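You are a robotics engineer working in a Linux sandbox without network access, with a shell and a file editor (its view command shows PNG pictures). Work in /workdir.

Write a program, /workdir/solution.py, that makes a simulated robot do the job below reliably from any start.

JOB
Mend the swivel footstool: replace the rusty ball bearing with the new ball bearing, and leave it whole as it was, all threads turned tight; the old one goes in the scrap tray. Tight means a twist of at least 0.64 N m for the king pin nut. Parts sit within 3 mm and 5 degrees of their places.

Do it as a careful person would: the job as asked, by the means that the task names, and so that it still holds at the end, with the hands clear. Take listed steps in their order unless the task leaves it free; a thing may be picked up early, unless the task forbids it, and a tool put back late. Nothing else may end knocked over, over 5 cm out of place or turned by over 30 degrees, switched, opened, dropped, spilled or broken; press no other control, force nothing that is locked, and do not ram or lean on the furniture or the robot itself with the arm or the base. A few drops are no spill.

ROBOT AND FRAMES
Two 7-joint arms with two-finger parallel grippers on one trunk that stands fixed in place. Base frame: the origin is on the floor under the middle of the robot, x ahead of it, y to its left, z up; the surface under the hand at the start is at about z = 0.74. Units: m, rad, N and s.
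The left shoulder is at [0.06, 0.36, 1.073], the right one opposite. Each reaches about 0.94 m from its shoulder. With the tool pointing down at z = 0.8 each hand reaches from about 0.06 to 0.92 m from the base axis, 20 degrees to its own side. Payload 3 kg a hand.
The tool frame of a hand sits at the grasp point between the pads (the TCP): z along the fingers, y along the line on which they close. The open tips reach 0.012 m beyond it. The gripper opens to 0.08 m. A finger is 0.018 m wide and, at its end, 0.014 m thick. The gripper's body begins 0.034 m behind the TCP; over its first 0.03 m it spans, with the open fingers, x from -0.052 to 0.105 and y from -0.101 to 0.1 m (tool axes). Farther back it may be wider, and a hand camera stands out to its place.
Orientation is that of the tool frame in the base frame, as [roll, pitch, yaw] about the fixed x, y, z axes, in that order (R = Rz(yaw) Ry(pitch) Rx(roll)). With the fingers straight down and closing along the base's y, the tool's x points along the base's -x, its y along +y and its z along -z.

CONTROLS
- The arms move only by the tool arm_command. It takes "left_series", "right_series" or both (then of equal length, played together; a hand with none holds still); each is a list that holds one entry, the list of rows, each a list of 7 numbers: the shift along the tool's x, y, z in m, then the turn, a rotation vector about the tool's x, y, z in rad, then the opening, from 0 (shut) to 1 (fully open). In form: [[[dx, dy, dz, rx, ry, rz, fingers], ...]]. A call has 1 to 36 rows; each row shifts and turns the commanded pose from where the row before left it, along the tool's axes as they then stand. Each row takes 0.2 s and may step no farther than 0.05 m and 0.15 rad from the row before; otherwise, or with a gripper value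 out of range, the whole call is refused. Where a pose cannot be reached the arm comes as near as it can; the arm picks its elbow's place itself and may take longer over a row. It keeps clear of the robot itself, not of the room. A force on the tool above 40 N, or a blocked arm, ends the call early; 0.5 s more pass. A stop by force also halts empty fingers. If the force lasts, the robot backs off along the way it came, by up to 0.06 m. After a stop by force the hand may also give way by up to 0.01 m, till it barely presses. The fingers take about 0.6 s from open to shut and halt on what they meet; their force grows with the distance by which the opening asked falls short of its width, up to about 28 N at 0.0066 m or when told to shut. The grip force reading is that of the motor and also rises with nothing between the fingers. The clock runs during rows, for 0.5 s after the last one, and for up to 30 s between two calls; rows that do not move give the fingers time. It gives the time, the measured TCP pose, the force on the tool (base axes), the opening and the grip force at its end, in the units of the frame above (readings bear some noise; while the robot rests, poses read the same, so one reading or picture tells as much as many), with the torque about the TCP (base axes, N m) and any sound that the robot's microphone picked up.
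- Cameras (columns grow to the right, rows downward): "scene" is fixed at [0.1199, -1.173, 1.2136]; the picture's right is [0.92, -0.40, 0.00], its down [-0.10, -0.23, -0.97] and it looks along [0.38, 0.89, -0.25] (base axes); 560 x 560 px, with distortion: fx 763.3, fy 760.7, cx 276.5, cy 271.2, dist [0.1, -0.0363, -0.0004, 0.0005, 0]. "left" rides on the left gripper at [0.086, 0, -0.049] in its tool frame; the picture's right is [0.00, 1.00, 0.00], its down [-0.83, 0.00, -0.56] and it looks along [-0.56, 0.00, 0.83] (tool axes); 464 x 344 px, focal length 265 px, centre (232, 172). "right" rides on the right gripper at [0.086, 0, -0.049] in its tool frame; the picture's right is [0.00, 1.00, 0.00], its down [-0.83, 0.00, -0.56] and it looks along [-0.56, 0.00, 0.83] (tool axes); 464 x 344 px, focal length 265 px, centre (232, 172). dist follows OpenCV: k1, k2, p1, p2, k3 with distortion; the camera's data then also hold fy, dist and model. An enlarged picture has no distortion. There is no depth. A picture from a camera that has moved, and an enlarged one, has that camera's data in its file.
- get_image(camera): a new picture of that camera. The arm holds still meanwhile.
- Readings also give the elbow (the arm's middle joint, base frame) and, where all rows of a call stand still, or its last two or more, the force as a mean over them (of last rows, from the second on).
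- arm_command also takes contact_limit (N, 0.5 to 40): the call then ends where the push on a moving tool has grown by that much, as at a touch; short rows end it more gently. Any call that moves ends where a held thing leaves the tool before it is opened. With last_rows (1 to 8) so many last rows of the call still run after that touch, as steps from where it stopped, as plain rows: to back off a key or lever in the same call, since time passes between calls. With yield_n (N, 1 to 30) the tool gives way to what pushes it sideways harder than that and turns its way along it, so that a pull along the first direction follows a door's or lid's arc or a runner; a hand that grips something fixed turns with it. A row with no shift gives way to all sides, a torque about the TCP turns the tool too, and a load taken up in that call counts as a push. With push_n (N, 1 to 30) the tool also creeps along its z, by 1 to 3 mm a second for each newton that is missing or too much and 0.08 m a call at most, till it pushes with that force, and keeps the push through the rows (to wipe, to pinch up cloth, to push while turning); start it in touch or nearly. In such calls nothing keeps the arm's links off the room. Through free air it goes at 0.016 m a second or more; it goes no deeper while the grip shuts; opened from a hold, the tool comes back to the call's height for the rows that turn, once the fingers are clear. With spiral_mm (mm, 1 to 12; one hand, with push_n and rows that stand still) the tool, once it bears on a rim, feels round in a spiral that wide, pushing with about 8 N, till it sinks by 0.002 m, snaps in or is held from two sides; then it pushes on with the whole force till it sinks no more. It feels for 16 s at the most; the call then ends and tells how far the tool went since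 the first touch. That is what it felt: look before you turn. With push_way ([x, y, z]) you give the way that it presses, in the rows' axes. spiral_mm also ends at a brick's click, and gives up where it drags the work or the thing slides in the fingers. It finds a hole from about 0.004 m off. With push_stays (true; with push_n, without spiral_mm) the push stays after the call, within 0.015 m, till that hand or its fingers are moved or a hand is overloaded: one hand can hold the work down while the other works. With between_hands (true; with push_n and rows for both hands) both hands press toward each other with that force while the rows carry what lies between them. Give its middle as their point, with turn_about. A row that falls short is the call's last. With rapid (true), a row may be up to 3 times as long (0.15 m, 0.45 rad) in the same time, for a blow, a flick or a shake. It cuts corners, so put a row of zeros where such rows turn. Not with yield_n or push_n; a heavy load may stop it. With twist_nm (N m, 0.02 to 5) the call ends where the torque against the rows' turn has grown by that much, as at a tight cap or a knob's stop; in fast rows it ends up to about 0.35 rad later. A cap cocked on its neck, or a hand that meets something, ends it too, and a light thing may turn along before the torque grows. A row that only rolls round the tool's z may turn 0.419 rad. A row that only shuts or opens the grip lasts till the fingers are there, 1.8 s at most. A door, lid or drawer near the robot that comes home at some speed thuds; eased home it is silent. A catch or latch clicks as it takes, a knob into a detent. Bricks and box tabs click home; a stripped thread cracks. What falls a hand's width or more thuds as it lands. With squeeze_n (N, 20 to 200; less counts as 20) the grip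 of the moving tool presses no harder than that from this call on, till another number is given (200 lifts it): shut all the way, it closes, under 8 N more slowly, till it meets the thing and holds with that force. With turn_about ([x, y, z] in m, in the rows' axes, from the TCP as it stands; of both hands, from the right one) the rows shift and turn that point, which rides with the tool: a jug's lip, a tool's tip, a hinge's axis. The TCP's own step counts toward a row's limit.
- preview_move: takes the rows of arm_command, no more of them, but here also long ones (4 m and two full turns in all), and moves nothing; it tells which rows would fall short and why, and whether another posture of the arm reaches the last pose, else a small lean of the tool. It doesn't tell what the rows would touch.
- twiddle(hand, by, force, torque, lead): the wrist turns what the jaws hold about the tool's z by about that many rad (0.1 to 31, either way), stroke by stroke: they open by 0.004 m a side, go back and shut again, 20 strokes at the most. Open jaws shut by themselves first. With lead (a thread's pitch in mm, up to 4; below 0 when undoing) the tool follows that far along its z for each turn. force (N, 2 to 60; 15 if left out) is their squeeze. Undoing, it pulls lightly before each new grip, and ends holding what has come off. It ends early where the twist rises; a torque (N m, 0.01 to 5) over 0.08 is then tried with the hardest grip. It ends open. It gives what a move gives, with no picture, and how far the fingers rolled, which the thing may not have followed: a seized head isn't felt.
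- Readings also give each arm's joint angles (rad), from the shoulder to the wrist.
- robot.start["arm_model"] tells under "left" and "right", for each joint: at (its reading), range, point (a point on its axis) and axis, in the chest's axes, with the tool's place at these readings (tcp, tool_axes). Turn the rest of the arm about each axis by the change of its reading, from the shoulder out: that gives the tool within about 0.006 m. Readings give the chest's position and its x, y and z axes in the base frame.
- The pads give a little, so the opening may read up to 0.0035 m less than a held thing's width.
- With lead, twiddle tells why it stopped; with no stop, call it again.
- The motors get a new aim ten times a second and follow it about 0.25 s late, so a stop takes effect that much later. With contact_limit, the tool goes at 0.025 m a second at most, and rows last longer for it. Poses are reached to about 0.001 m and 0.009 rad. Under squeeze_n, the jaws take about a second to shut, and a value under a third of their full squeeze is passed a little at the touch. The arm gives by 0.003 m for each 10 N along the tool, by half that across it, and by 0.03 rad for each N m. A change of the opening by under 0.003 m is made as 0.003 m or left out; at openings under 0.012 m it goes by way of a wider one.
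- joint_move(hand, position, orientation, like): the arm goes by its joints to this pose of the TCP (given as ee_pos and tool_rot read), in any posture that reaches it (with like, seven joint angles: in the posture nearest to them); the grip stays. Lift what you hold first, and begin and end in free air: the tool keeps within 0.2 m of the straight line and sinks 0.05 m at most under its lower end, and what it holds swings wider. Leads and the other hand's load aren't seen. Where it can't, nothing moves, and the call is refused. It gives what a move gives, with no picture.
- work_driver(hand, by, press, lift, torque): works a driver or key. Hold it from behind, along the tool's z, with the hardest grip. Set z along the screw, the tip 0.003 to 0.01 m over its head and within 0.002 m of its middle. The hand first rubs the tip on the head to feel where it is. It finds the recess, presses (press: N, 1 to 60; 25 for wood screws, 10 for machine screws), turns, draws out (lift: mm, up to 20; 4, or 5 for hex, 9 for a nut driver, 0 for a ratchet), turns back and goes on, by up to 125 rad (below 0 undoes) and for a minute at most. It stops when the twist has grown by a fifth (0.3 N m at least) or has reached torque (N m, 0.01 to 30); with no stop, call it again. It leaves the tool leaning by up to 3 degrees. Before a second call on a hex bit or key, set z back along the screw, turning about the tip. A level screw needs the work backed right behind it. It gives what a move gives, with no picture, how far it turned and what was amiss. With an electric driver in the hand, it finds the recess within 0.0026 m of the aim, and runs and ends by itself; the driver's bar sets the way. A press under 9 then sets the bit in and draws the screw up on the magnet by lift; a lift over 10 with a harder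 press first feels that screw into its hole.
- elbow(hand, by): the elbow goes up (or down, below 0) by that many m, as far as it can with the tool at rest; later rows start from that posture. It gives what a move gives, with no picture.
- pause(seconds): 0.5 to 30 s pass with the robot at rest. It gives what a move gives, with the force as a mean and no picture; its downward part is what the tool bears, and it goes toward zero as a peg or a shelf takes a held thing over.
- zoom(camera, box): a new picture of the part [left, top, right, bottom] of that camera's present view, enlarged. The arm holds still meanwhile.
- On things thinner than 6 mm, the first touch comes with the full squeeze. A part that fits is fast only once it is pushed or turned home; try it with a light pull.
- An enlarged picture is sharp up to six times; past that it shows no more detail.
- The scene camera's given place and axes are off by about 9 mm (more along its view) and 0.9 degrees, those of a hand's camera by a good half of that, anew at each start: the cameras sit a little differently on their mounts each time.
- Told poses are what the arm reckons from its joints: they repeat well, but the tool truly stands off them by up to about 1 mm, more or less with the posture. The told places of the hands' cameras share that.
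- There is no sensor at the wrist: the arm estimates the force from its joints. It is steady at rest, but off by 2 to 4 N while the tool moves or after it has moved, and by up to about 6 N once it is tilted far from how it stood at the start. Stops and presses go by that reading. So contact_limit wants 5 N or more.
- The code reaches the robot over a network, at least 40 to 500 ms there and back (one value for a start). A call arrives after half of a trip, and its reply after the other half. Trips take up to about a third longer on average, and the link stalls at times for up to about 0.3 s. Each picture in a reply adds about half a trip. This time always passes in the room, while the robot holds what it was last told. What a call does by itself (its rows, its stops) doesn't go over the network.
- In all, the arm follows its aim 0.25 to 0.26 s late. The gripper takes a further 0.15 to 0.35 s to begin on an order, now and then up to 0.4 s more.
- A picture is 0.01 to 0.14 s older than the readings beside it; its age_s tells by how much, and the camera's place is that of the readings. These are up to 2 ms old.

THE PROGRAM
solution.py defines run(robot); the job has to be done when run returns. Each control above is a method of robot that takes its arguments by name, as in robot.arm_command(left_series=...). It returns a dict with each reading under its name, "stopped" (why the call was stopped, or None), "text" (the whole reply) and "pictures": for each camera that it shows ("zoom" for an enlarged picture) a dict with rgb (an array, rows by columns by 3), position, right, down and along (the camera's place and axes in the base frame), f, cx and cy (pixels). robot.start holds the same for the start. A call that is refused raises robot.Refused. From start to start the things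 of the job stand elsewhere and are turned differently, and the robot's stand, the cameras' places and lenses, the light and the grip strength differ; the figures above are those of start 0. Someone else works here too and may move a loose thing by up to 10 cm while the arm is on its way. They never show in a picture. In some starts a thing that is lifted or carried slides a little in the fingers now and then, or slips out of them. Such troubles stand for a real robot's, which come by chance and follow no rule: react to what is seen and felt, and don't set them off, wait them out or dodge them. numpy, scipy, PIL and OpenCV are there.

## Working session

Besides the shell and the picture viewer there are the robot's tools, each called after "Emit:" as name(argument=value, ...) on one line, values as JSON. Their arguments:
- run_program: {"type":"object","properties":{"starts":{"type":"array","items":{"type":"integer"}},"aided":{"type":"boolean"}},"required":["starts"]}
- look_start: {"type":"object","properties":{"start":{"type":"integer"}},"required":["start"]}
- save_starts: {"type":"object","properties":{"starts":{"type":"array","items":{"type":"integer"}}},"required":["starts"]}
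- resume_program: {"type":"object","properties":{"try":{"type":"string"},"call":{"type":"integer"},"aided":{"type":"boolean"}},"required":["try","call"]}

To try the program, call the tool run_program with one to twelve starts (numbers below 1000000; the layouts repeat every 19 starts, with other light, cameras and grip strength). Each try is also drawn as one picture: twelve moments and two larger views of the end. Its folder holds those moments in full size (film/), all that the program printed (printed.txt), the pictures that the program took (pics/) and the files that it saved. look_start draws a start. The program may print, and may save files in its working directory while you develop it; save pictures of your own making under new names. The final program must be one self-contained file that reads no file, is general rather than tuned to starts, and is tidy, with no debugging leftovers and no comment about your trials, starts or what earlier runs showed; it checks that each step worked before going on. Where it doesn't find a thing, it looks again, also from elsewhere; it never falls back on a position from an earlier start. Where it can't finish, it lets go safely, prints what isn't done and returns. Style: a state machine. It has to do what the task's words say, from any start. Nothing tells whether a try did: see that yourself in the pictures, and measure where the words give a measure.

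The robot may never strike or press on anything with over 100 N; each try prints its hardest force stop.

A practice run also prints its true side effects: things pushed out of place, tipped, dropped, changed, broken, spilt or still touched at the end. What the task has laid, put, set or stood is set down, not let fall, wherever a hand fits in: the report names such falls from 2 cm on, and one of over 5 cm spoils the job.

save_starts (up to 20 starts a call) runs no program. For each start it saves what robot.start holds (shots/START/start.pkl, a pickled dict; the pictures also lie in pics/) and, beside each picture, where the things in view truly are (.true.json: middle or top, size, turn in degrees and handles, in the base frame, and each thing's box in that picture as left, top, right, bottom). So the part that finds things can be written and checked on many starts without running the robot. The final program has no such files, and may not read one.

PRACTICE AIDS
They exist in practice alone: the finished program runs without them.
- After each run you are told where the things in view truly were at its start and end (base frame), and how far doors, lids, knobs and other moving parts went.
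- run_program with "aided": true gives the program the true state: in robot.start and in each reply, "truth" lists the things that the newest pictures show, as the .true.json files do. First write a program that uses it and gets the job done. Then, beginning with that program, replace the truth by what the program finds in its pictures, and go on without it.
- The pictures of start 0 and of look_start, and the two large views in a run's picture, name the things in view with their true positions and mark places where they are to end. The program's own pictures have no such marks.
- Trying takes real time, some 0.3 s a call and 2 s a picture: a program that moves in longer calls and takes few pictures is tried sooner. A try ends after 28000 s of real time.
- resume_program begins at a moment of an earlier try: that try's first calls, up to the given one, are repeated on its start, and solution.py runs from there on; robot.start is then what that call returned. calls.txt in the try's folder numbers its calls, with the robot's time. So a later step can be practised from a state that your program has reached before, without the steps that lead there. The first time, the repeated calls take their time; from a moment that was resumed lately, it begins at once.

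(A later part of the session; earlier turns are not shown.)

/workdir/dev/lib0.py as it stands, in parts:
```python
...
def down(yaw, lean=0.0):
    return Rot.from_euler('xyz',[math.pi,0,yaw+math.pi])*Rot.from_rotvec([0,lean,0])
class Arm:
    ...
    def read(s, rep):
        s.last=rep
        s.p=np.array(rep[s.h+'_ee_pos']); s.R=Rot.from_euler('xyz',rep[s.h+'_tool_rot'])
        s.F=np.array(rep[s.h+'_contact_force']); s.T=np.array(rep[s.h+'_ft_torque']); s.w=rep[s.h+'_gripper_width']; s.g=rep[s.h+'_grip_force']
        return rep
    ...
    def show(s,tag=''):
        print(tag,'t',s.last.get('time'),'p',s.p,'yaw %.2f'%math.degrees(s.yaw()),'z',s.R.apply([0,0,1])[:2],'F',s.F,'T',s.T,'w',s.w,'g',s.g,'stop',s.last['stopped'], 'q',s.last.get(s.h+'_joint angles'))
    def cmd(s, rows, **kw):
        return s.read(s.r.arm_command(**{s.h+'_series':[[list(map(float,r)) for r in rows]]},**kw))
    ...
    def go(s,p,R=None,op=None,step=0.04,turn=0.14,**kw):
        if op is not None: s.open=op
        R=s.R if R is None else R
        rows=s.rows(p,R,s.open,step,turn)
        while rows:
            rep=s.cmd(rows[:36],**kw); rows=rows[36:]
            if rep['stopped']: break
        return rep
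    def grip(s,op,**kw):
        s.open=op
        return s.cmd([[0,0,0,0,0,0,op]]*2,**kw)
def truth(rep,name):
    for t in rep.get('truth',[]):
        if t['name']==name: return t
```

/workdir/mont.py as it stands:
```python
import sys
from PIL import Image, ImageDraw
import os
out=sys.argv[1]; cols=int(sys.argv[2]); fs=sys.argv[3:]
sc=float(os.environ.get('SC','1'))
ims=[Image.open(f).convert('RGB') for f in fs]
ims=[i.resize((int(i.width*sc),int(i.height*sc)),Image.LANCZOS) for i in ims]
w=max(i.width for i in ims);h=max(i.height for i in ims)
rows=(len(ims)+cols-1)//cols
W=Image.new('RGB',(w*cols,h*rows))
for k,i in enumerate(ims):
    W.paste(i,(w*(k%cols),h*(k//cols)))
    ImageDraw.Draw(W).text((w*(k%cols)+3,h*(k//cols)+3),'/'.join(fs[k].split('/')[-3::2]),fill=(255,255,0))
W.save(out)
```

View /tmp/a.png

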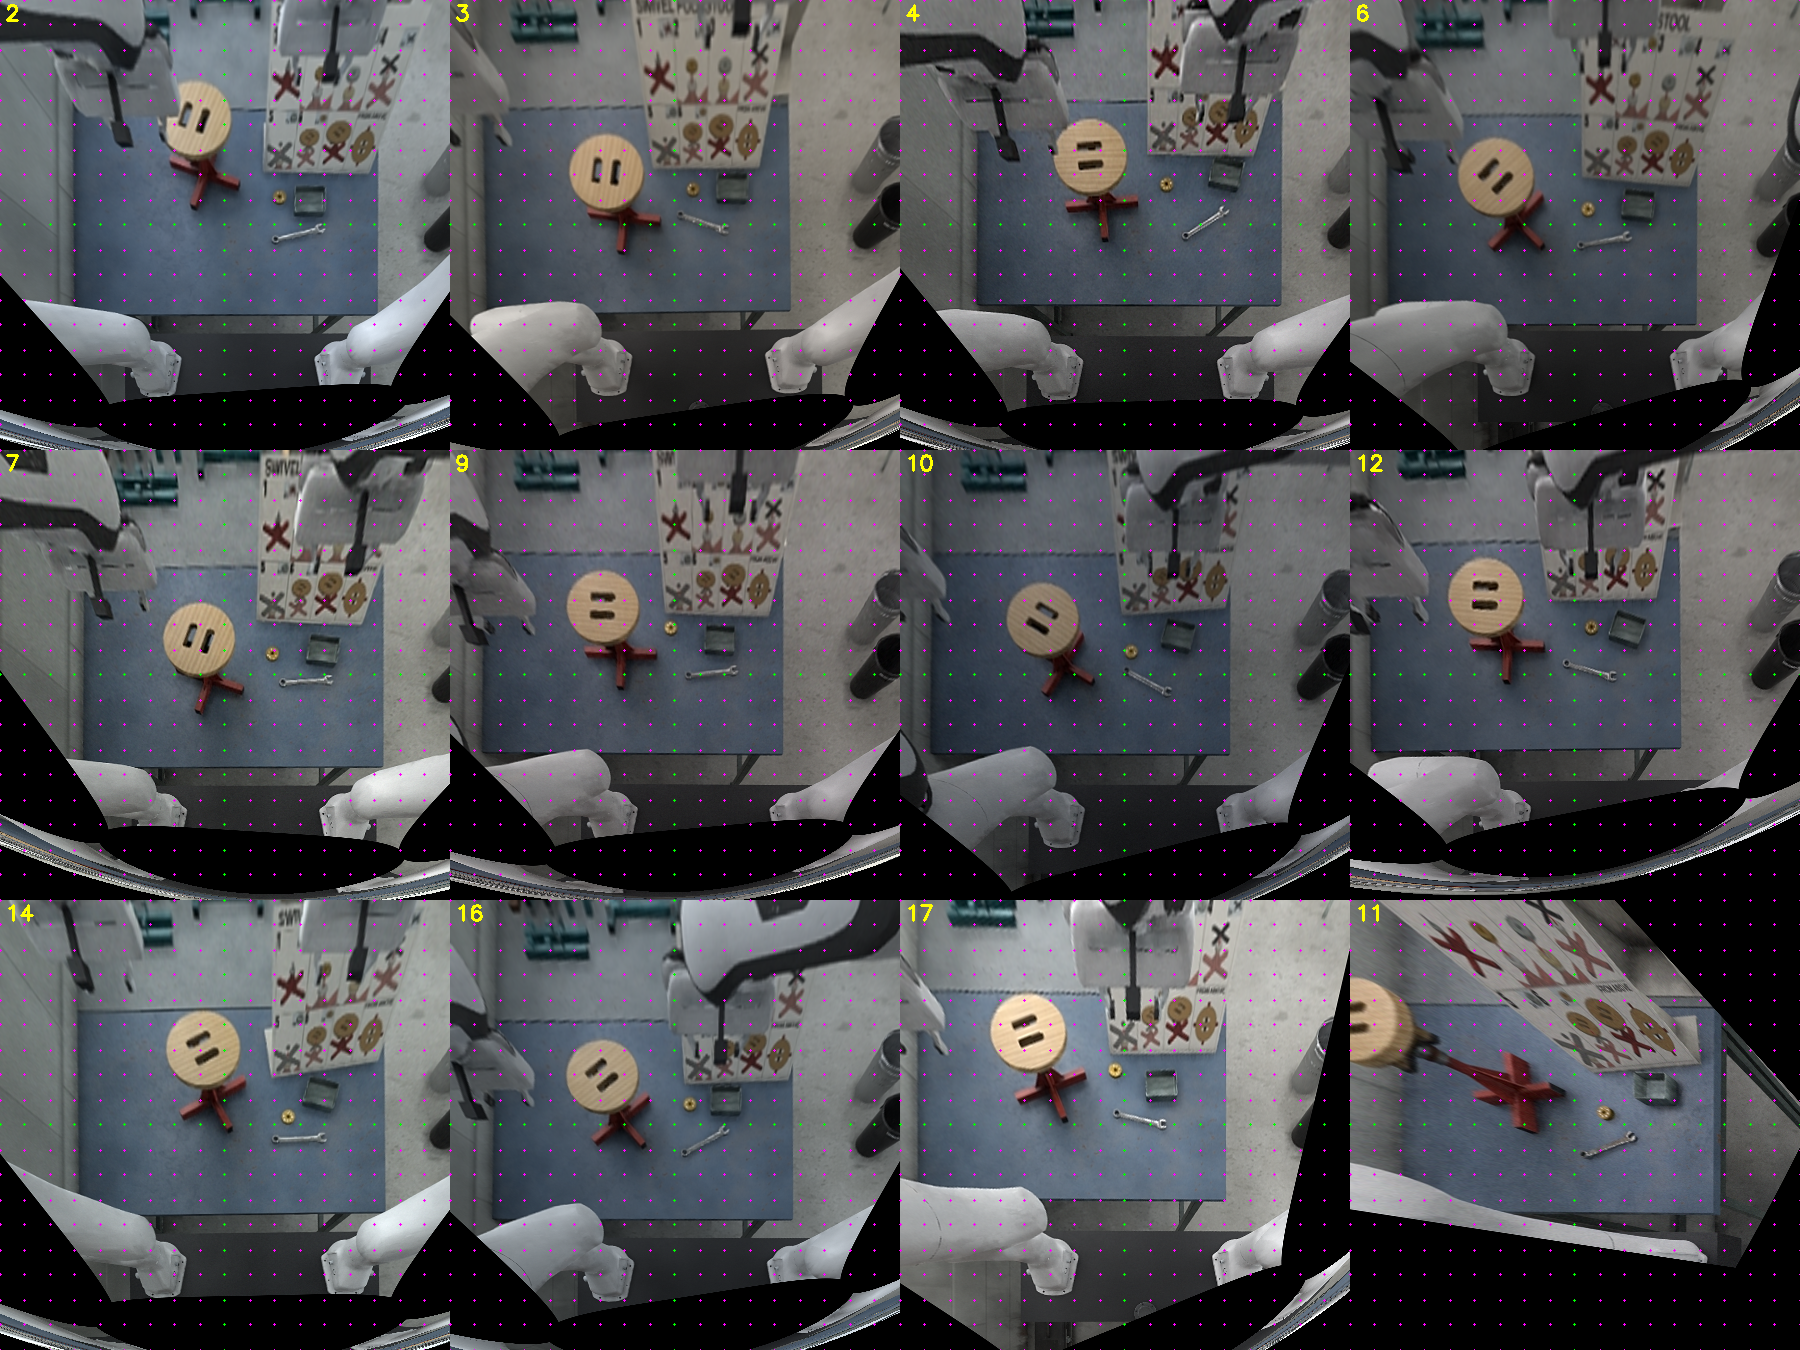

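```bash
cd /workdir; cat > dev/e1.py <<'EOF'
def run(robot):
    L=Arm(robot,'left')
    t=truth(robot.start,'round wooden seat'); c=np.array(t['centre']); yaw=math.radians(t['yaw'])
    R=down(yaw)
    L.go([c[0],c[1],0.96],R,op=0.046/0.08); L.show('above')
    r=robot.pause(seconds=0.5); L.read(r); L.show('pause'); 
    L.cmd([[0,0,0,0,0,0,L.open]]); L.show('zero')
    L.go([c[0],c[1],0.93],R); L.show('above')
    L.go([c[0],c[1],0.9],R,contact_limit=8); L.show('in')
    robot.get_image(camera='left')
    L.grip(0); L.show('grip'); 
    L.go([c[0],c[1],0.903],R,step=0.002); L.show('lift')
    L.go([c[0],c[1],0.92],R,step=0.005); L.show('lift')
    L.go([c[0],c[1],0.96],R,step=0.01); L.show('lift')
    r=robot.pause(seconds=0.5); L.read(r); L.show('pause'); 
    robot.zoom(camera='scene',box=[130,180,280,330])
    L.go([c[0]+0.1,c[1]+0.31,0.96],R,step=0.03); L.show('over')
    L.go([c[0]+0.1,c[1]+0.31,0.79],R,step=0.03); L.show('low')
    r=L.go([c[0]+0.1,c[1]+0.31,0.77],R,contact_limit=6); L.show('down'); print(r['text'][-300:])
    L.grip(0.046/0.08); L.show('open')
    L.go([c[0]+0.1,c[1]+0.31,0.98],R); L.show('up')
    L.go([c[0],c[1],0.98],R,op=1); L.show('back')
    robot.get_image(camera='left')
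    L.go([c[0],c[1],0.93],R,op=1); L.show('back')
    robot.get_image(camera='left')
    robot.zoom(camera='left',box=[192,180,272,240])
    robot.zoom(camera='scene',box=[160,205,255,300])
EOF
cat dev/lib0.py dev/e1.py > solution.py
```

```text
(no output)
```

Emit:
run_program(starts=[0], aided=true)

```text
start 0: the program ran to its end; ended at 37 s after 23 calls; force stops 0; side effects: none; picture: runs/004_start0/film.png
truly, at the start (base frame, m): footstool base middle [0.582, 0.161, 0.812], turned -78.0 degrees; new ball bearing middle [0.629, -0.108, 0.745], turned -116.0 degrees; bearing ring middle [0.582, 0.161, 0.862], turned -78.0 degrees; seat cross middle [0.582, 0.161, 0.871], turned -78.0 degrees; round wooden seat middle [0.582, 0.161, 0.886], turned -78.0 degrees; rusty ball bearing middle [0.582, 0.161, 0.853], turned -78.0 degrees; swivel scrap top [0.64, -0.254, 0.744], turned -83.0 degrees; spanner middle [0.495, -0.21, 0.745], turned -111.0 degrees; scrap tray middle [0.64, -0.254, 0.752], turned -83.0 degrees; leaflet middle [0.823, -0.259, 0.873], turned -89.0 degrees
truly, at the end (base frame, m): footstool base middle [0.582, 0.161, 0.812], turned -78.0 degrees; new ball bearing middle [0.629, -0.108, 0.745], turned -116.0 degrees; bearing ring middle [0.582, 0.161, 0.862], turned -78.0 degrees; seat cross middle [0.582, 0.161, 0.871], turned -78.0 degrees; round wooden seat middle [0.683, 0.471, 0.763], turned -78.0 degrees; king pin nut middle [0.582, 0.161, 0.88], turned -78.0 degrees; rusty ball bearing middle [0.582, 0.161, 0.853], turned -78.0 degrees; swivel scrap top [0.64, -0.254, 0.744], turned -83.0 degrees; spanner middle [0.495, -0.21, 0.745], turned -111.0 degrees; scrap tray middle [0.64, -0.254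, 0.752], turned -83.0 degrees; leaflet middle [0.823, -0.259, 0.873], turned -89.0 degrees
ft t 13.4 p [0.5823 0.1608 0.9022] yaw -78.19 z [0.0045 0.006 ] F [-0.4  0.2 -4. ] T [ 0.06  0.02 -0.02] w 0.03 g 27.8 stop None q [0.197, 0.278, 0.169, 2.185, -0.086, 0.684, -0.939]
lift t 15.1 p [0.5824 0.1614 0.9201] yaw -77.73 z [-0.0011 -0.0023] F [-0.9  0.3 -5.6] T [ 0.13 -0.13 -0.18] w 0.03 g 28.3 stop None q [0.188, 0.243, 0.176, 2.18, -0.061, 0.724, -0.951]
lift t 16.9 p [0.5822 0.161  0.9608] yaw -78.18 z [-0.009   0.0012] F [ 0.1 -1.1 -4.6] T [ 0.17 -0.03 -0.01] w 0.03 g 28.5 stop None q [0.182, 0.175, 0.185, 2.149, -0.042, 0.829, -0.972]
pause t 18.4 p [0.582  0.1609 0.9605] yaw -78.18 z [-0.009   0.0012] F [ 0.  -1.1 -4.7] T [ 0.19 -0.01 -0.01] w 0.03 g 28.1 stop None q [0.183, 0.175, 0.185, 2.15, -0.042, 0.829, -0.972]
over t 22.1 p [0.6809 0.4708 0.9614] yaw -77.90 z [0.0016 0.0003] F [ 0.1 -0.5 -4.3] T [ 0.12 -0.04 -0.01] w 0.03 g 28.0 stop None q [-0.168, 0.361, -0.009, 1.871, 0.005, 0.908, -1.539]
low t 24.2 p [0.6827 0.4709 0.7894] yaw -77.78 z [0.0035 0.0008] F [-0.3  0.2 -3.5] T [-0.07 -0.15 -0.04] w 0.03 g 28.1 stop None q [-0.178, 0.672, 0.002, 1.878, -0.002, 0.588, -1.534]
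down t 26.1 p [0.6827 0.4714 0.7759] yaw -77.78 z [0.0016 0.0003] F [-2.1 -0.7  2.2] T [-0.05  0.48 -0.02] w 0.03 g 28.1 stop stopped in row 1 (left hand): the force on the tool changed by as much as was asked; the commanded pose now lies on the row's line, as far along as the tool got q [-0.18, 0.702, 0.003, 1.869, -0.003, 0.569, -1.532]
z of: [2.618, -4.189]
chest position: [0.0001, 0.0001, 1.073]
chest axes: [[1.0, 0.0, -0.0001], [0.0, 1.0, -0.0001], [0.0001, 0.0001, 1.0]]
stopped in row 1 (left hand): the force on the tool changed by as much as was asked; the commanded pose now lies on the row's line, as far along as the tool got
open t 27.9 p [0.6818 0.4716 0.7764] yaw -77.78 z [0.0016 0.0003] F [-0.6 -0.5  0.2] T [0.01 0.04 0.02] w 0.0459 g 0.1 stop None q [-0.182, 0.7, 0.003, 1.871, -0.003, 0.569, -1.534]
up t 30.0 p [0.6818 0.471  0.9793] yaw -78.30 z [-0.0016 -0.0003] F [-0.6  0.3 -1.4] T [-0.01 -0.18  0.04] w 0.0459 g 0.1 stop None q [-0.195, 0.342, 0.021, 1.848, -0.009, 0.953, -1.539]
back t 32.8 p [0.582  0.1608 0.9807] yaw -78.30 z [-0.0018  0.0007] F [-0.2  0.  -0.4] T [-0.05 -0.05 -0.05] w 0.0799 g 0.2 stop None q [0.133, 0.143, 0.236, 2.138, -0.045, 0.867, -0.969]
back t 34.7 p [0.5825 0.161  0.9305] yaw -77.78 z [-0.0016 -0.0003] F [-0.8 -1.7 -0.7] T [ 0.2   0.06 -0.02] w 0.0799 g 0.1 stop None q [0.138, 0.229, 0.229, 2.171, -0.073, 0.75, -0.944]
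```

```bash
cd /workdir; d=$(ls -d runs/* | tail -1); cut -c1-200 $d/printed.txt; python3 mont.py /tmp/a.png 3 $(ls $d/pics/*.png | tail -n +4); tail -1 $d/calls.txt
```

```text
above t 2.8 p [0.582  0.1604 0.9611] yaw -78.07 z [0.0006 0.0001] F [-0.8  0.2 -0.4] T [-0.07  0.11  0.05] w 0.0459 g 0.1 stop None q [0.188, 0.173, 0.182, 2.155, -0.042, 0.817, -0.969]
pause t 4.3 p [0.5824 0.1612 0.9608] yaw -77.90 z [-0.0002 -0.0021] F [-0.9  0.3 -0.7] T [-0.16  0.1  -0.01] w 0.0459 g 0.1 stop None q [0.187, 0.171, 0.18, 2.157, -0.04, 0.815, -0.967]
zero t 5.4 p [0.5824 0.1612 0.9608] yaw -77.90 z [-0.0002 -0.0021] F [-1.   0.3 -0.7] T [-0.16  0.09 -0.02] w 0.0459 g 0.2 stop None q [0.187, 0.171, 0.18, 2.157, -0.04, 0.815, -0.967]
above t 6.6 p [0.5822 0.1607 0.9308] yaw -77.90 z [ 0.002  -0.0016] F [-1.5  0.1 -0.2] T [-0.09 -0.02 -0.01] w 0.0459 g 0.1 stop None q [0.188, 0.223, 0.176, 2.175, -0.056, 0.745, -0.956]
in t 8.8 p [0.5811 0.1611 0.8987] yaw -77.90 z [-0.0002 -0.0021] F [ 0.9 -0.6  1.4] T [0.09 0.28 0.04] w 0.0459 g 0.0 stop None q [0.194, 0.281, 0.171, 2.19, -0.073, 0.674, -0.944]
grip t 11.9 p [0.5813 0.1612 0.8989] yaw -78.19 z [ 0.    -0.002] F [ 0.7 -0.7  1.7] T [0.12 0.21 0.04] w 0.03 g 28.0 stop None q [0.192, 0.281, 0.173, 2.19, -0.073, 0.674, -0.949]
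lift t 13.4 p [0.5823 0.1608 0.9022] yaw -78.19 z [0.0045 0.006 ] F [-0.4  0.2 -4. ] T [ 0.06  0.02 -0.02] w 0.03 g 27.8 stop None q [0.197, 0.278, 0.169, 2.185, -0.086, 0.684, -0.939]
lift t 15.1 p [0.5824 0.1614 0.9201] yaw -77.73 z [-0.0011 -0.0023] F [-0.9  0.3 -5.6] T [ 0.13 -0.13 -0.18] w 0.03 g 28.3 stop None q [0.188, 0.243, 0.176, 2.18, -0.061, 0.724, -0.951]
lift t 16.9 p [0.5822 0.161  0.9608] yaw -78.18 z [-0.009   0.0012] F [ 0.1 -1.1 -4.6] T [ 0.17 -0.03 -0.01] w 0.03 g 28.5 stop None q [0.182, 0.175, 0.185, 2.149, -0.042, 0.829, -0.972]
pause t 18.4 p [0.582  0.1609 0.9605] yaw -78.18 z [-0.009   0.0012] F [ 0.  -1.1 -4.7] T [ 0.19 -0.01 -0.01] w 0.03 g 28.1 stop None q [0.183, 0.175, 0.185, 2.15, -0.042, 0.829, -0.972]
over t 22.1 p [0.6809 0.4708 0.9614] yaw -77.90 z [0.0016 0.0003] F [ 0.1 -0.5 -4.3] T [ 0.12 -0.04 -0.01] w 0.03 g 28.0 stop None q [-0.168, 0.361, -0.009, 1.871, 0.005, 0.908, -1.539]
low t 24.2 p [0.6827 0.4709 0.7894] yaw -77.78 z [0.0035 0.0008] F [-0.3  0.2 -3.5] T [-0.07 -0.15 -0.04] w 0.03 g 28.1 stop None q [-0.178, 0.672, 0.002, 1.878, -0.002, 0.588, -1.534]
down t 26.1 p [0.6827 0.4714 0.7759] yaw -77.78 z [0.0016 0.0003] F [-2.1 -0.7  2.2] T [-0.05  0.48 -0.02] w 0.03 g 28.1 stop stopped in row 1 (left hand): the force on the tool changed by as much as 
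z of: [2.618, -4.189]
chest position: [0.0001, 0.0001, 1.073]
chest axes: [[1.0, 0.0, -0.0001], [0.0, 1.0, -0.0001], [0.0001, 0.0001, 1.0]]
stopped in row 1 (left hand): the force on the tool changed by as much as was asked; the commanded pose now lies on the row's line, as far along as the tool got
open t 27.9 p [0.6818 0.4716 0.7764] yaw -77.78 z [0.0016 0.0003] F [-0.6 -0.5  0.2] T [0.01 0.04 0.02] w 0.0459 g 0.1 stop None q [-0.182, 0.7, 0.003, 1.871, -0.003, 0.569, -1.534]
up t 30.0 p [0.6818 0.471  0.9793] yaw -78.30 z [-0.0016 -0.0003] F [-0.6  0.3 -1.4] T [-0.01 -0.18  0.04] w 0.0459 g 0.1 stop None q [-0.195, 0.342, 0.021, 1.848, -0.009, 0.953, -1.539]
back t 32.8 p [0.582  0.1608 0.9807] yaw -78.30 z [-0.0018  0.0007] F [-0.2  0.  -0.4] T [-0.05 -0.05 -0.05] w 0.0799 g 0.2 stop None q [0.133, 0.143, 0.236, 2.138, -0.045, 0.867, -0.969]
back t 34.7 p [0.5825 0.161  0.9305] yaw -77.78 z [-0.0016 -0.0003] F [-0.8 -1.7 -0.7] T [ 0.2   0.06 -0.02] w 0.0799 g 0.1 stop None q [0.138, 0.229, 0.229, 2.171, -0.073, 0.75, -0.944]
23 36.5 s zoom
```

View /tmp/a.png

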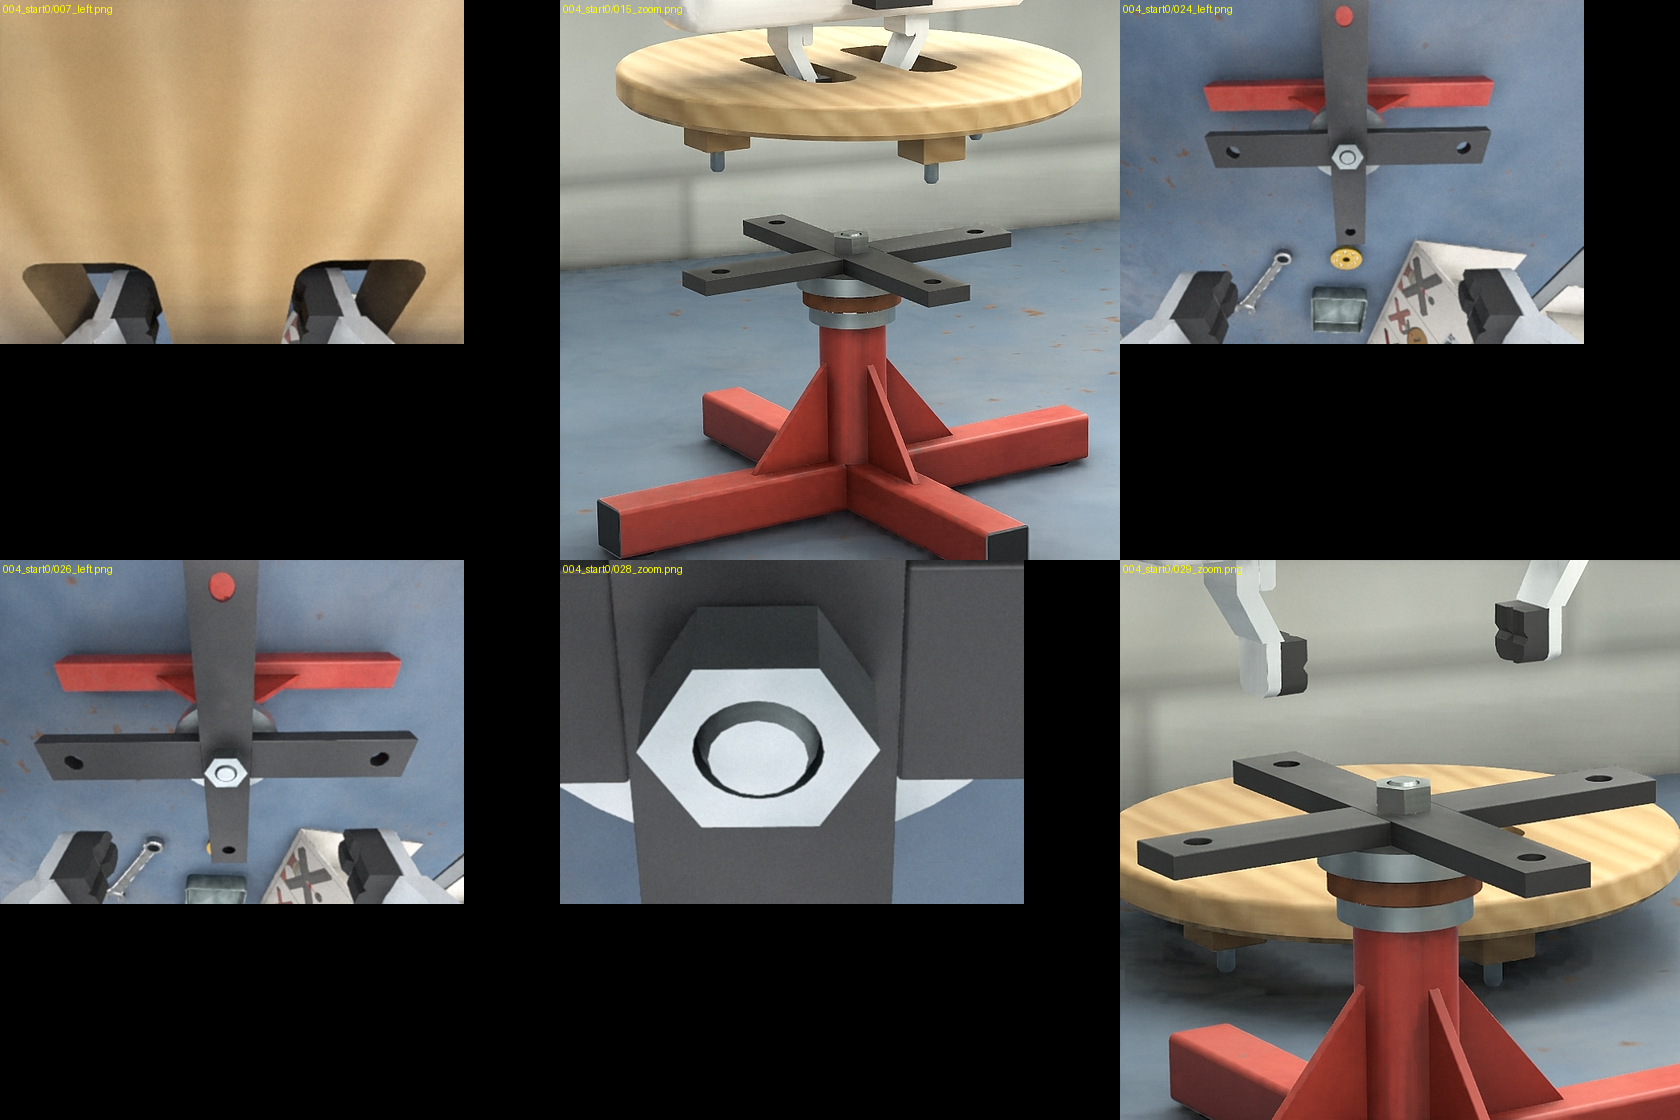

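```bash
cd /workdir; cat >> dev/lib0.py <<'EOF'
def tail(r):
    return ' | '.join(l for l in r['text'].split('\n') if not l.startswith(('left_','right_','chest','time','left joints allow','right joints allow')))
def quiet():
    import sys,atexit
    print('\n'*1+' '*1600+'.')
EOF
cat > dev/e1.py <<'EOF'
def run(robot):
    L=Arm(robot,'left')
    c=np.array([0.582,0.161]); yaw=math.radians(-78+30)
    R=down(yaw)
    L.go([c[0],c[1],0.9],R,op=0.03/0.08); L.show('above')
    L.go([c[0],c[1],0.885],R,contact_limit=5); L.show('in')
    L.go(L.p+[0,0,0.001],R); L.show('up')
    L.grip(0); L.show('grip')
    robot.get_image(camera='left')
    for i in range(6):
        r=L.cmd([[0,0,0,0,0,-0.05,0]]); L.show('turn')
    r=robot.zoom(camera='left',box=[172,250,292,340]); print(truth(r,'king pin nut'),truth(r,'footstool base'),truth(r,'seat cross'))
    r=L.cmd([[0,0,0,0,0,0.1,0]]*3); L.show('turn')
    r=L.read(robot.twiddle(hand='left',by=-3,force=60,torque=2,lead=-1.5)); L.show('tw'); print(tail(r))
    r=robot.zoom(camera='left',box=[172,250,292,340]); print(truth(r,'king pin nut'),truth(r,'footstool base'),truth(r,'seat cross'))
    quiet()
EOF
cat dev/lib0.py dev/e1.py > solution.py
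```

```text
(no output)
```

Emit:
resume_program(try="004_start0", call=20, aided=true)

```text
start 0: the program ran to its end; ended at 75 s after 15 calls; force stops 0; side effects: none; picture: runs/005_start0/film.png
truly, at the start (base frame, m): footstool base middle [0.582, 0.161, 0.812], turned -78.0 degrees; new ball bearing middle [0.629, -0.108, 0.745], turned -116.0 degrees; bearing ring middle [0.582, 0.161, 0.862], turned -78.0 degrees; seat cross middle [0.582, 0.161, 0.871], turned -78.0 degrees; round wooden seat middle [0.582, 0.161, 0.886], turned -78.0 degrees; rusty ball bearing middle [0.582, 0.161, 0.853], turned -78.0 degrees; swivel scrap top [0.64, -0.254, 0.744], turned -83.0 degrees; spanner middle [0.495, -0.21, 0.745], turned -111.0 degrees; scrap tray middle [0.64, -0.254, 0.752], turned -83.0 degrees; leaflet middle [0.823, -0.259, 0.873], turned -89.0 degrees
truly, at the end (base frame, m): footstool base middle [0.582, 0.161, 0.812], turned -78.0 degrees; new ball bearing middle [0.629, -0.108, 0.745], turned -116.0 degrees; bearing ring middle [0.582, 0.161, 0.862], turned -78.0 degrees; seat cross middle [0.582, 0.161, 0.871], turned -78.0 degrees; round wooden seat middle [0.683, 0.471, 0.763], turned -78.0 degrees; king pin nut middle [0.582, 0.161, 0.88], turned -78.0 degrees; rusty ball bearing middle [0.582, 0.161, 0.853], turned -78.0 degrees; swivel scrap top [0.64, -0.254, 0.744], turned -83.0 degrees; spanner middle [0.495, -0.21, 0.745], turned -111.0 degrees; scrap tray middle [0.64, -0.254, 0.752], turned -83.0 degrees; leaflet middle [0.823, -0.259, 0.873], turned -89.0 degrees
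, 0.18, 0.008], 'yaw': -78.0, 'tilt': 0, 'foot_top_z': [0.867, 0.875]}
turn t 51.6 p [0.5816 0.1605 0.888 ] yaw -47.70 z [-0.0012 -0.0011] F [0.4 0.3 0.6] T [0.04 0.   0.08] w 0.0166 g 27.7 stop None q [0.206, 0.304, 0.159, 2.189, -0.077, 0.654, -0.415]
tw t 73.8 p [0.5812 0.16   0.8886] yaw 4.22 z [-0.0037 -0.0039] F [-0.6  0.5 -0.7] T [ 0.03 -0.07 -0.13] w 0.0274 g 0.1 stop None q [0.321, 0.298, 0.044, 2.19, -0.016, 0.653, 0.447]
fingers rolled: -3.002 | strokes: 3
{'name': 'king pin nut', 'centre': [0.582, 0.161, 0.88], 'size': [0.017, 0.02, 0.008], 'yaw': -78.0, 'tilt': 0, 'foot_top_z': [0.876, 0.884]} {'name': 'footstool base', 'centre': [0.582, 0.161, 0.812], 'size': [0.28, 0.28, 0.145], 'yaw': -78.0, 'tilt': 0, 'foot_top_z': [0.74, 0.884]} {'name': 'seat cross', 'centre': [0.582, 0.161, 0.871], 'size': [0.18, 0.18, 0.008], 'yaw': -78.0, 'tilt': 0, 'foot_top_z': [0.867, 0.875]}

                                                                                                                                                                                                                                                                                                                                                                                                                                                                                                                                                                                                                                                                                                                                                                                                                                                                                                                                                                                                                                                                                                                                                                                                                                                                                                                                                                                                                                                                                                                                                              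                                                                                                  .
```

```bash
cd /workdir; d=$(ls -d runs/* | tail -1); echo $d; cut -c1-500 $d/printed.txt | sed 's/ q \[.*//'; python3 mont.py /tmp/a.png 3 $(ls $d/pics/*.png | tail -n 3); tail -1 $d/calls.txt
```

```text
runs/005_start0
above t 36.9 p [0.5826 0.1616 0.8996] yaw -48.10 z [ 0.0059 -0.0041] F [-0.8  0.2  0.2] T [ 0.12 -0.07 -0.08] w 0.0303 g 0.1 stop None
in t 38.8 p [0.5816 0.1608 0.8871] yaw -48.10 z [-0.0025  0.0004] F [-0.8 -1.6  0.4] T [ 0.23 -0.17 -0.05] w 0.0303 g 0.1 stop stopped in row 1 (left hand): the force on the tool changed by as much as was asked; the commanded pose now lies on the row's line, as far along as the tool got
up t 40.0 p [0.5817 0.161  0.8881] yaw -47.70 z [-0.0012 -0.0011] F [-1.6 -1.2 -0.8] T [ 0.14 -0.09  0.01] w 0.0303 g 0.1 stop None
grip t 41.7 p [0.5814 0.1607 0.888 ] yaw -47.70 z [-0.0025  0.0004] F [-1.3 -1.4 -1.4] T [ 0.2  -0.09  0.03] w 0.0166 g 28.2 stop None
turn t 43.6 p [0.5815 0.1606 0.888 ] yaw -45.70 z [-0.0011 -0.0011] F [-0.4 -0.5 -1.8] T [ 0.23  0.   -0.34] w 0.0166 g 28.3 stop None
turn t 44.7 p [0.5815 0.1606 0.888 ] yaw -42.49 z [-0.0003 -0.0003] F [-0.3 -1.1 -1.4] T [ 0.14  0.17 -0.32] w 0.017 g 28.1 stop None
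turn t 45.8 p [0.5815 0.1606 0.888 ] yaw -39.91 z [0.0004 0.0005] F [ 0.2 -1.1 -1.6] T [ 0.06  0.11 -0.46] w 0.0174 g 28.4 stop None
turn t 46.9 p [0.5816 0.1605 0.888 ] yaw -36.88 z [-0.0012  0.0017] F [-0.7 -0.7 -1. ] T [ 0.11 -0.13 -0.28] w 0.0178 g 28.3 stop None
turn t 48.0 p [0.5815 0.1605 0.888 ] yaw -34.12 z [-0.0025 -0.0002] F [-0.4 -0.8 -1.5] T [ 0.   -0.01 -0.39] w 0.0181 g 28.0 stop None
turn t 49.3 p [0.5815 0.1605 0.888 ] yaw -30.97 z [-0.0008 -0.0014] F [ 0.7 -0.3 -0.4] T [ 0.15  0.08 -0.47] w 0.0181 g 28.1 stop None
{'name': 'king pin nut', 'centre': [0.582, 0.161, 0.88], 'size': [0.017, 0.02, 0.008], 'yaw': -78.0, 'tilt': 0, 'foot_top_z': [0.876, 0.884]} {'name': 'footstool base', 'centre': [0.582, 0.161, 0.812], 'size': [0.28, 0.28, 0.145], 'yaw': -78.0, 'tilt': 0, 'foot_top_z': [0.74, 0.884]} {'name': 'seat cross', 'centre': [0.582, 0.161, 0.871], 'size': [0.18, 0.18, 0.008], 'yaw': -78.0, 'tilt': 0, 'foot_top_z': [0.867, 0.875]}
turn t 51.6 p [0.5816 0.1605 0.888 ] yaw -47.70 z [-0.0012 -0.0011] F [0.4 0.3 0.6] T [0.04 0.   0.08] w 0.0166 g 27.7 stop None
tw t 73.8 p [0.5812 0.16   0.8886] yaw 4.22 z [-0.0037 -0.0039] F [-0.6  0.5 -0.7] T [ 0.03 -0.07 -0.13] w 0.0274 g 0.1 stop None
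fingers rolled: -3.002 | strokes: 3
{'name': 'king pin nut', 'centre': [0.582, 0.161, 0.88], 'size': [0.017, 0.02, 0.008], 'yaw': -78.0, 'tilt': 0, 'foot_top_z': [0.876, 0.884]} {'name': 'footstool base', 'centre': [0.582, 0.161, 0.812], 'size': [0.28, 0.28, 0.145], 'yaw': -78.0, 'tilt': 0, 'foot_top_z': [0.74, 0.884]} {'name': 'seat cross', 'centre': [0.582, 0.161, 0.871], 'size': [0.18, 0.18, 0.008], 'yaw': -78.0, 'tilt': 0, 'foot_top_z': [0.867, 0.875]}

                                                                                                                                                                                                                                                                                                                                                                                                                                                                                                                    
35 74.2 s zoom
```

View /tmp/a.png

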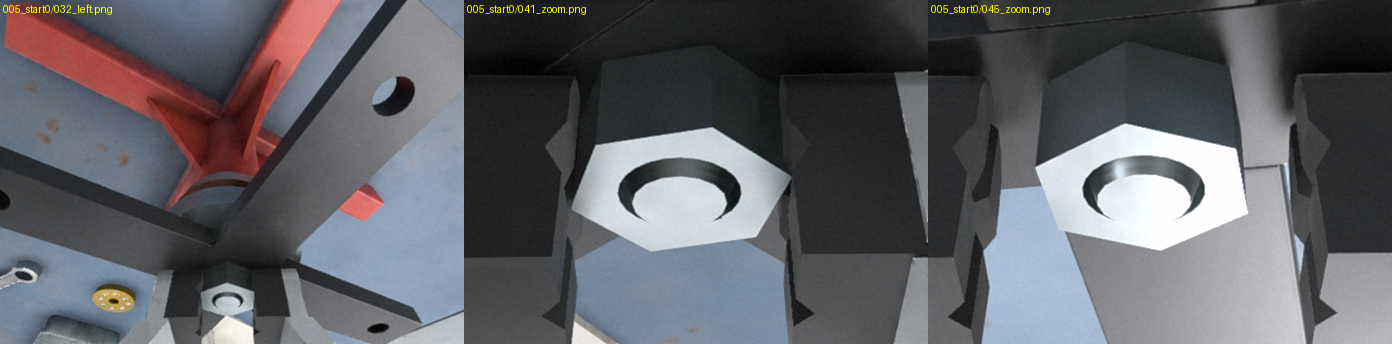

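```bash
cd /workdir; sed -i "s/print('\\\\n'\*1+' '\*1600+'.')/print('\\\\n'*1600+'.')/" dev/lib0.py; tail -3 dev/lib0.py; cat >> dev/lib0.py <<'EOF'
def pix(p,X):
    d=np.asarray(X,float)-p['position']; z=d@p['along']
    return np.array([p['cx']+p['f']*(d@p['right'])/z,p['cy']+p['f']*(d@p['down'])/z]),z
def zoom_at(robot,A,X,half):
    cam={'position':A.p+A.R.apply([0.086,0,-0.049]),'right':A.R.apply([0,1,0]),'down':A.R.apply([-0.826,0,-0.5635]),'along':A.R.apply([-0.5635,0,0.826]),'f':264.6,'cx':232,'cy':172}
    (u,v),z=pix(cam,X); w=max(half/z*264.6,39); h=w*344/464
    u=min(max(u,w),464-w); v=min(max(v,h),344-h)
    return robot.zoom(camera=A.h,box=[int(u-w),int(v-h),int(u+w),int(v+h)])
EOF
cat > dev/e1.py <<'EOF'
def run(robot):
    L=Arm(robot,'right')
    t=truth(robot.start,'spanner'); c=np.array(t['centre']); yaw=math.radians(t['yaw'])
    u=np.array([math.cos(yaw),math.sin(yaw),0])
    R=down(yaw+math.pi/2); v=-R.apply([1,0,0])
    L.go(c+0.06*v+[0,0,0.10],R); L.show()
    robot.get_image(camera='right')
    for s in (-0.093,0.09):
        L.go(c+0.086*v+s*u+[0,0,0.05],R); L.show()
        zoom_at(robot,L,c+s*u,0.03)
    L.go(c-0.2*v+[0,0,0.03],down(yaw+math.pi/2,-0.6)); L.show()
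    robot.get_image(camera='right')
    L.go(c+[0,0,0.15],down(0)); L.show()
    t=truth(robot.start,'new ball bearing'); c=np.array(t['centre'])
    L.go(c+[0.04,0,0.07],down(0)); L.show()
    zoom_at(robot,L,c,0.04)
    quiet()
EOF
cat dev/lib0.py dev/e1.py > solution.py
```

```text
def quiet():
    import sys,atexit
    print('\n'*1600+'.')
```

Emit:
run_program(starts=[0], aided=true)

```text
start 0: the program ran to its end; ended at 16 s after 11 calls; force stops 0; side effects: none; picture: runs/006_start0/film.png
truly, at the start (base frame, m): footstool base middle [0.582, 0.161, 0.812], turned -78.0 degrees; new ball bearing middle [0.629, -0.108, 0.745], turned -116.0 degrees; bearing ring middle [0.582, 0.161, 0.862], turned -78.0 degrees; seat cross middle [0.582, 0.161, 0.871], turned -78.0 degrees; round wooden seat middle [0.582, 0.161, 0.886], turned -78.0 degrees; rusty ball bearing middle [0.582, 0.161, 0.853], turned -78.0 degrees; swivel scrap top [0.64, -0.254, 0.744], turned -83.0 degrees; spanner middle [0.495, -0.21, 0.745], turned -111.0 degrees; scrap tray middle [0.64, -0.254, 0.752], turned -83.0 degrees; leaflet middle [0.823, -0.259, 0.873], turned -89.0 degrees
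truly, at the end (base frame, m): footstool base middle [0.582, 0.161, 0.812], turned -78.0 degrees; new ball bearing middle [0.629, -0.108, 0.745], turned -116.0 degrees; bearing ring middle [0.582, 0.161, 0.862], turned -78.0 degrees; seat cross middle [0.582, 0.161, 0.871], turned -78.0 degrees; round wooden seat middle [0.582, 0.161, 0.886], turned -78.0 degrees; rusty ball bearing middle [0.582, 0.161, 0.853], turned -78.0 degrees; swivel scrap top [0.64, -0.254, 0.744], turned -83.0 degrees; scrap tray middle [0.64, -0.254, 0.752], turned -83.0 degrees; leaflet middle [0.823, -0.259, 0.873], turned -89.0 degrees; spanner middle [0.495, -0.21, 0.745], turned -111.0 degrees
085 -0.1546  0.7944] yaw -21.00 z [-0.0013 -0.0034] F [-0.1 -0.2 -0.2] T [-0.03 -0.02 -0.09] w 0.0799 g 0.0 stop None q [0.34, 0.564, 0.017, 2.066, -0.023, 0.515, 0.742]
 t 7.1 p [ 0.5432 -0.3242  0.7941] yaw -20.77 z [0.0042 0.0055] F [ 0.5  0.3 -1. ] T [-0.12  0.02  0.06] w 0.0799 g 0.1 stop None q [0.073, 0.375, 0.0, 2.435, 0.016, 0.328, 0.422]
 t 10.4 p [ 0.3096 -0.1391  0.7763] yaw -21.45 z [ 0.5254 -0.2024] F [-0.2  0.6 -0.6] T [ 0.12 -0.2  -0.06] w 0.0799 g 0.0 stop None q [2.185, 0.707, -0.826, 2.909, 0.555, -0.154, 1.285]
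 t 13.3 p [ 0.4949 -0.2079  0.895 ] yaw 0.61 z [-0.007  -0.0017] F [ 0.  -0.8 -1.1] T [0.15 0.   0.04] w 0.0799 g 0.0 stop None q [1.459, 0.131, -1.1, 2.52, 0.213, 0.579, 0.173]
 t 15.4 p [ 0.6701 -0.1091  0.815 ] yaw -0.09 z [ 0.002  -0.0036] F [-0.8  0.  -0.1] T [-0.19 -0.01  0.01] w 0.0799 g 0.1 stop None q [0.963, 0.826, -0.646, 1.731, 0.651, 0.81, 0.01]
































































































































































































































































































































































































































































































































































































































































































































































































































































































































































































































































































































































































































































































































































































































































































































































































































































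.
```

```bash
cd /workdir; d=$(ls -d runs/* | tail -1); echo $d; grep . $d/printed.txt | cut -c1-500 | sed 's/ q \[.*//'; python3 mont.py /tmp/a.png 3 $(ls $d/pics/*.png | tail -n +4); tail -1 $d/calls.txt
```

```text
runs/006_start0
 t 2.2 p [ 0.5511 -0.2308  0.8453] yaw -21.12 z [-0.0006 -0.0015] F [ 0.4 -0.4 -0.2] T [0.01 0.1  0.03] w 0.0799 g 0.1 stop None
 t 4.5 p [ 0.6085 -0.1546  0.7944] yaw -21.00 z [-0.0013 -0.0034] F [-0.1 -0.2 -0.2] T [-0.03 -0.02 -0.09] w 0.0799 g 0.0 stop None
 t 7.1 p [ 0.5432 -0.3242  0.7941] yaw -20.77 z [0.0042 0.0055] F [ 0.5  0.3 -1. ] T [-0.12  0.02  0.06] w 0.0799 g 0.1 stop None
 t 10.4 p [ 0.3096 -0.1391  0.7763] yaw -21.45 z [ 0.5254 -0.2024] F [-0.2  0.6 -0.6] T [ 0.12 -0.2  -0.06] w 0.0799 g 0.0 stop None
 t 13.3 p [ 0.4949 -0.2079  0.895 ] yaw 0.61 z [-0.007  -0.0017] F [ 0.  -0.8 -1.1] T [0.15 0.   0.04] w 0.0799 g 0.0 stop None
 t 15.4 p [ 0.6701 -0.1091  0.815 ] yaw -0.09 z [ 0.002  -0.0036] F [-0.8  0.  -0.1] T [-0.19 -0.01  0.01] w 0.0799 g 0.1 stop None
.
11 15.9 s zoom
```

View /tmp/a.png

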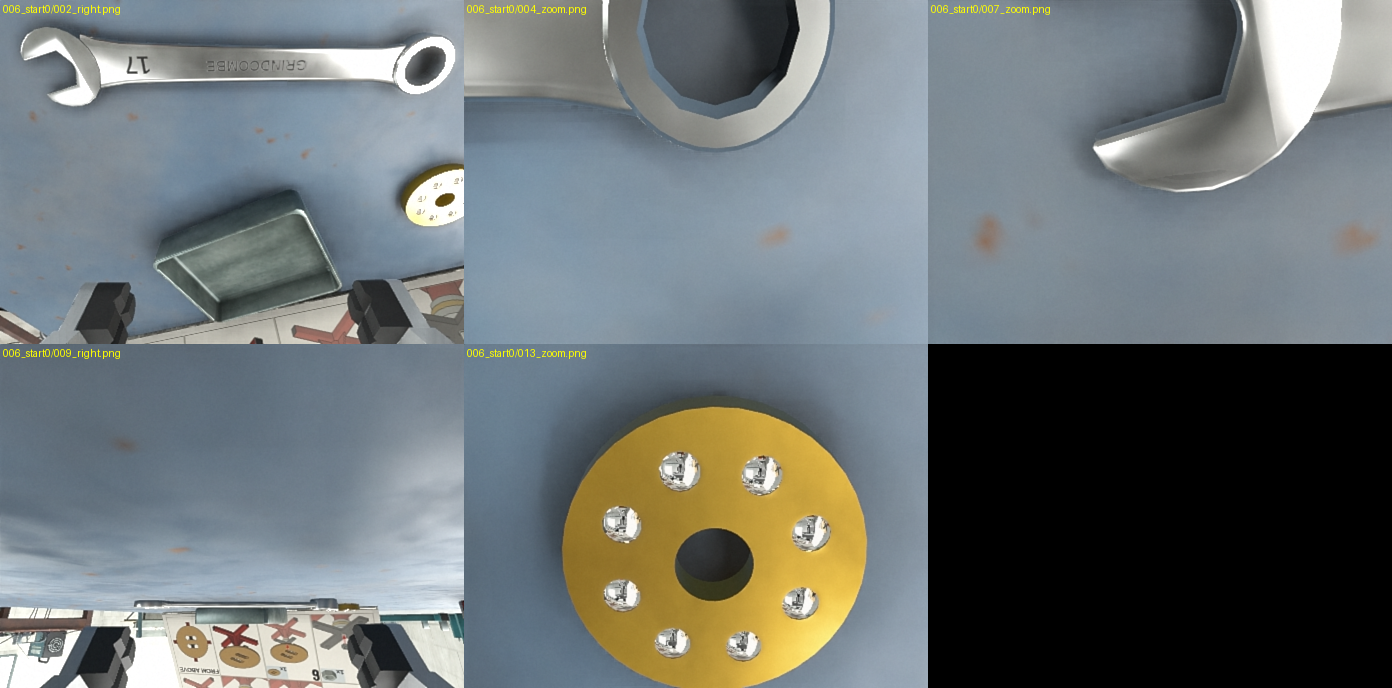

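```bash
cd /workdir; cat >> dev/lib0.py <<'EOF'
_f=open('log.txt','w')
import builtins
def print(*a): builtins.print(*a,file=_f,flush=True)
def quiet(): pass
EOF
cat > last.sh <<'EOF'
#!/bin/bash
d=$(ls -d runs/* | tail -1); echo $d; f=$(find $d -name log.txt); [ -n "$f" ] && grep . $f | cut -c1-${W:-400} | sed 's/ q \[.*//' ; tail -1 $d/calls.txt
[ -n "$1" ] && python3 mont.py /tmp/a.png ${2:-3} $(ls $d/pics/*.png | tail -n $1)
true
EOF
chmod +x last.sh
cat > dev/e1.py <<'EOF'
def run(robot):
    L=Arm(robot,'right')
    t=truth(robot.start,'spanner'); c=np.array(t['centre']); yaw=math.radians(t['yaw'])
    u=np.array([math.cos(yaw),math.sin(yaw),0])
    R=down(yaw+math.pi/2); v=-R.apply([1,0,0])
    for s in (-0.093,0.09):
        L.go(c+0.05*v+s*u+[0,0,0.08],R); L.show()
        zoom_at(robot,L,c+s*u,0.03)
        L.go(c-0.02*v+s*u+[0,0,0.02],R); L.show()
        zoom_at(robot,L,c+s*u,0.03)
    L.go(c+0.05*v+[0,0,0.13],R); L.show()
    zoom_at(robot,L,c,0.125)
    L.go(c-0.06*v+[0,0,0.02],R); L.show()
    robot.get_image(camera='right')
EOF
cat dev/lib0.py dev/e1.py > solution.py
```

```text
(no output)
```

Emit:
run_program(starts=[0], aided=true)

```text
start 0: the program ran to its end; ended at 15 s after 12 calls; force stops 0; side effects: none; picture: runs/007_start0/film.png
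truly, at the start (base frame, m): footstool base middle [0.582, 0.161, 0.812], turned -78.0 degrees; new ball bearing middle [0.629, -0.108, 0.745], turned -116.0 degrees; bearing ring middle [0.582, 0.161, 0.862], turned -78.0 degrees; seat cross middle [0.582, 0.161, 0.871], turned -78.0 degrees; round wooden seat middle [0.582, 0.161, 0.886], turned -78.0 degrees; rusty ball bearing middle [0.582, 0.161, 0.853], turned -78.0 degrees; swivel scrap top [0.64, -0.254, 0.744], turned -83.0 degrees; spanner middle [0.495, -0.21, 0.745], turned -111.0 degrees; scrap tray middle [0.64, -0.254, 0.752], turned -83.0 degrees; leaflet middle [0.823, -0.259, 0.873], turned -89.0 degrees
truly, at the end (base frame, m): footstool base middle [0.582, 0.161, 0.812], turned -78.0 degrees; new ball bearing middle [0.629, -0.108, 0.745], turned -116.0 degrees; seat cross middle [0.582, 0.161, 0.871], turned -78.0 degrees; round wooden seat middle [0.582, 0.161, 0.886], turned -78.0 degrees; swivel scrap top [0.64, -0.254, 0.744], turned -83.0 degrees; spanner middle [0.495, -0.21, 0.745], turned -111.0 degrees; scrap tray middle [0.64, -0.254, 0.752], turned -83.0 degrees; leaflet middle [0.823, -0.259, 0.873], turned -89.0 degrees
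```

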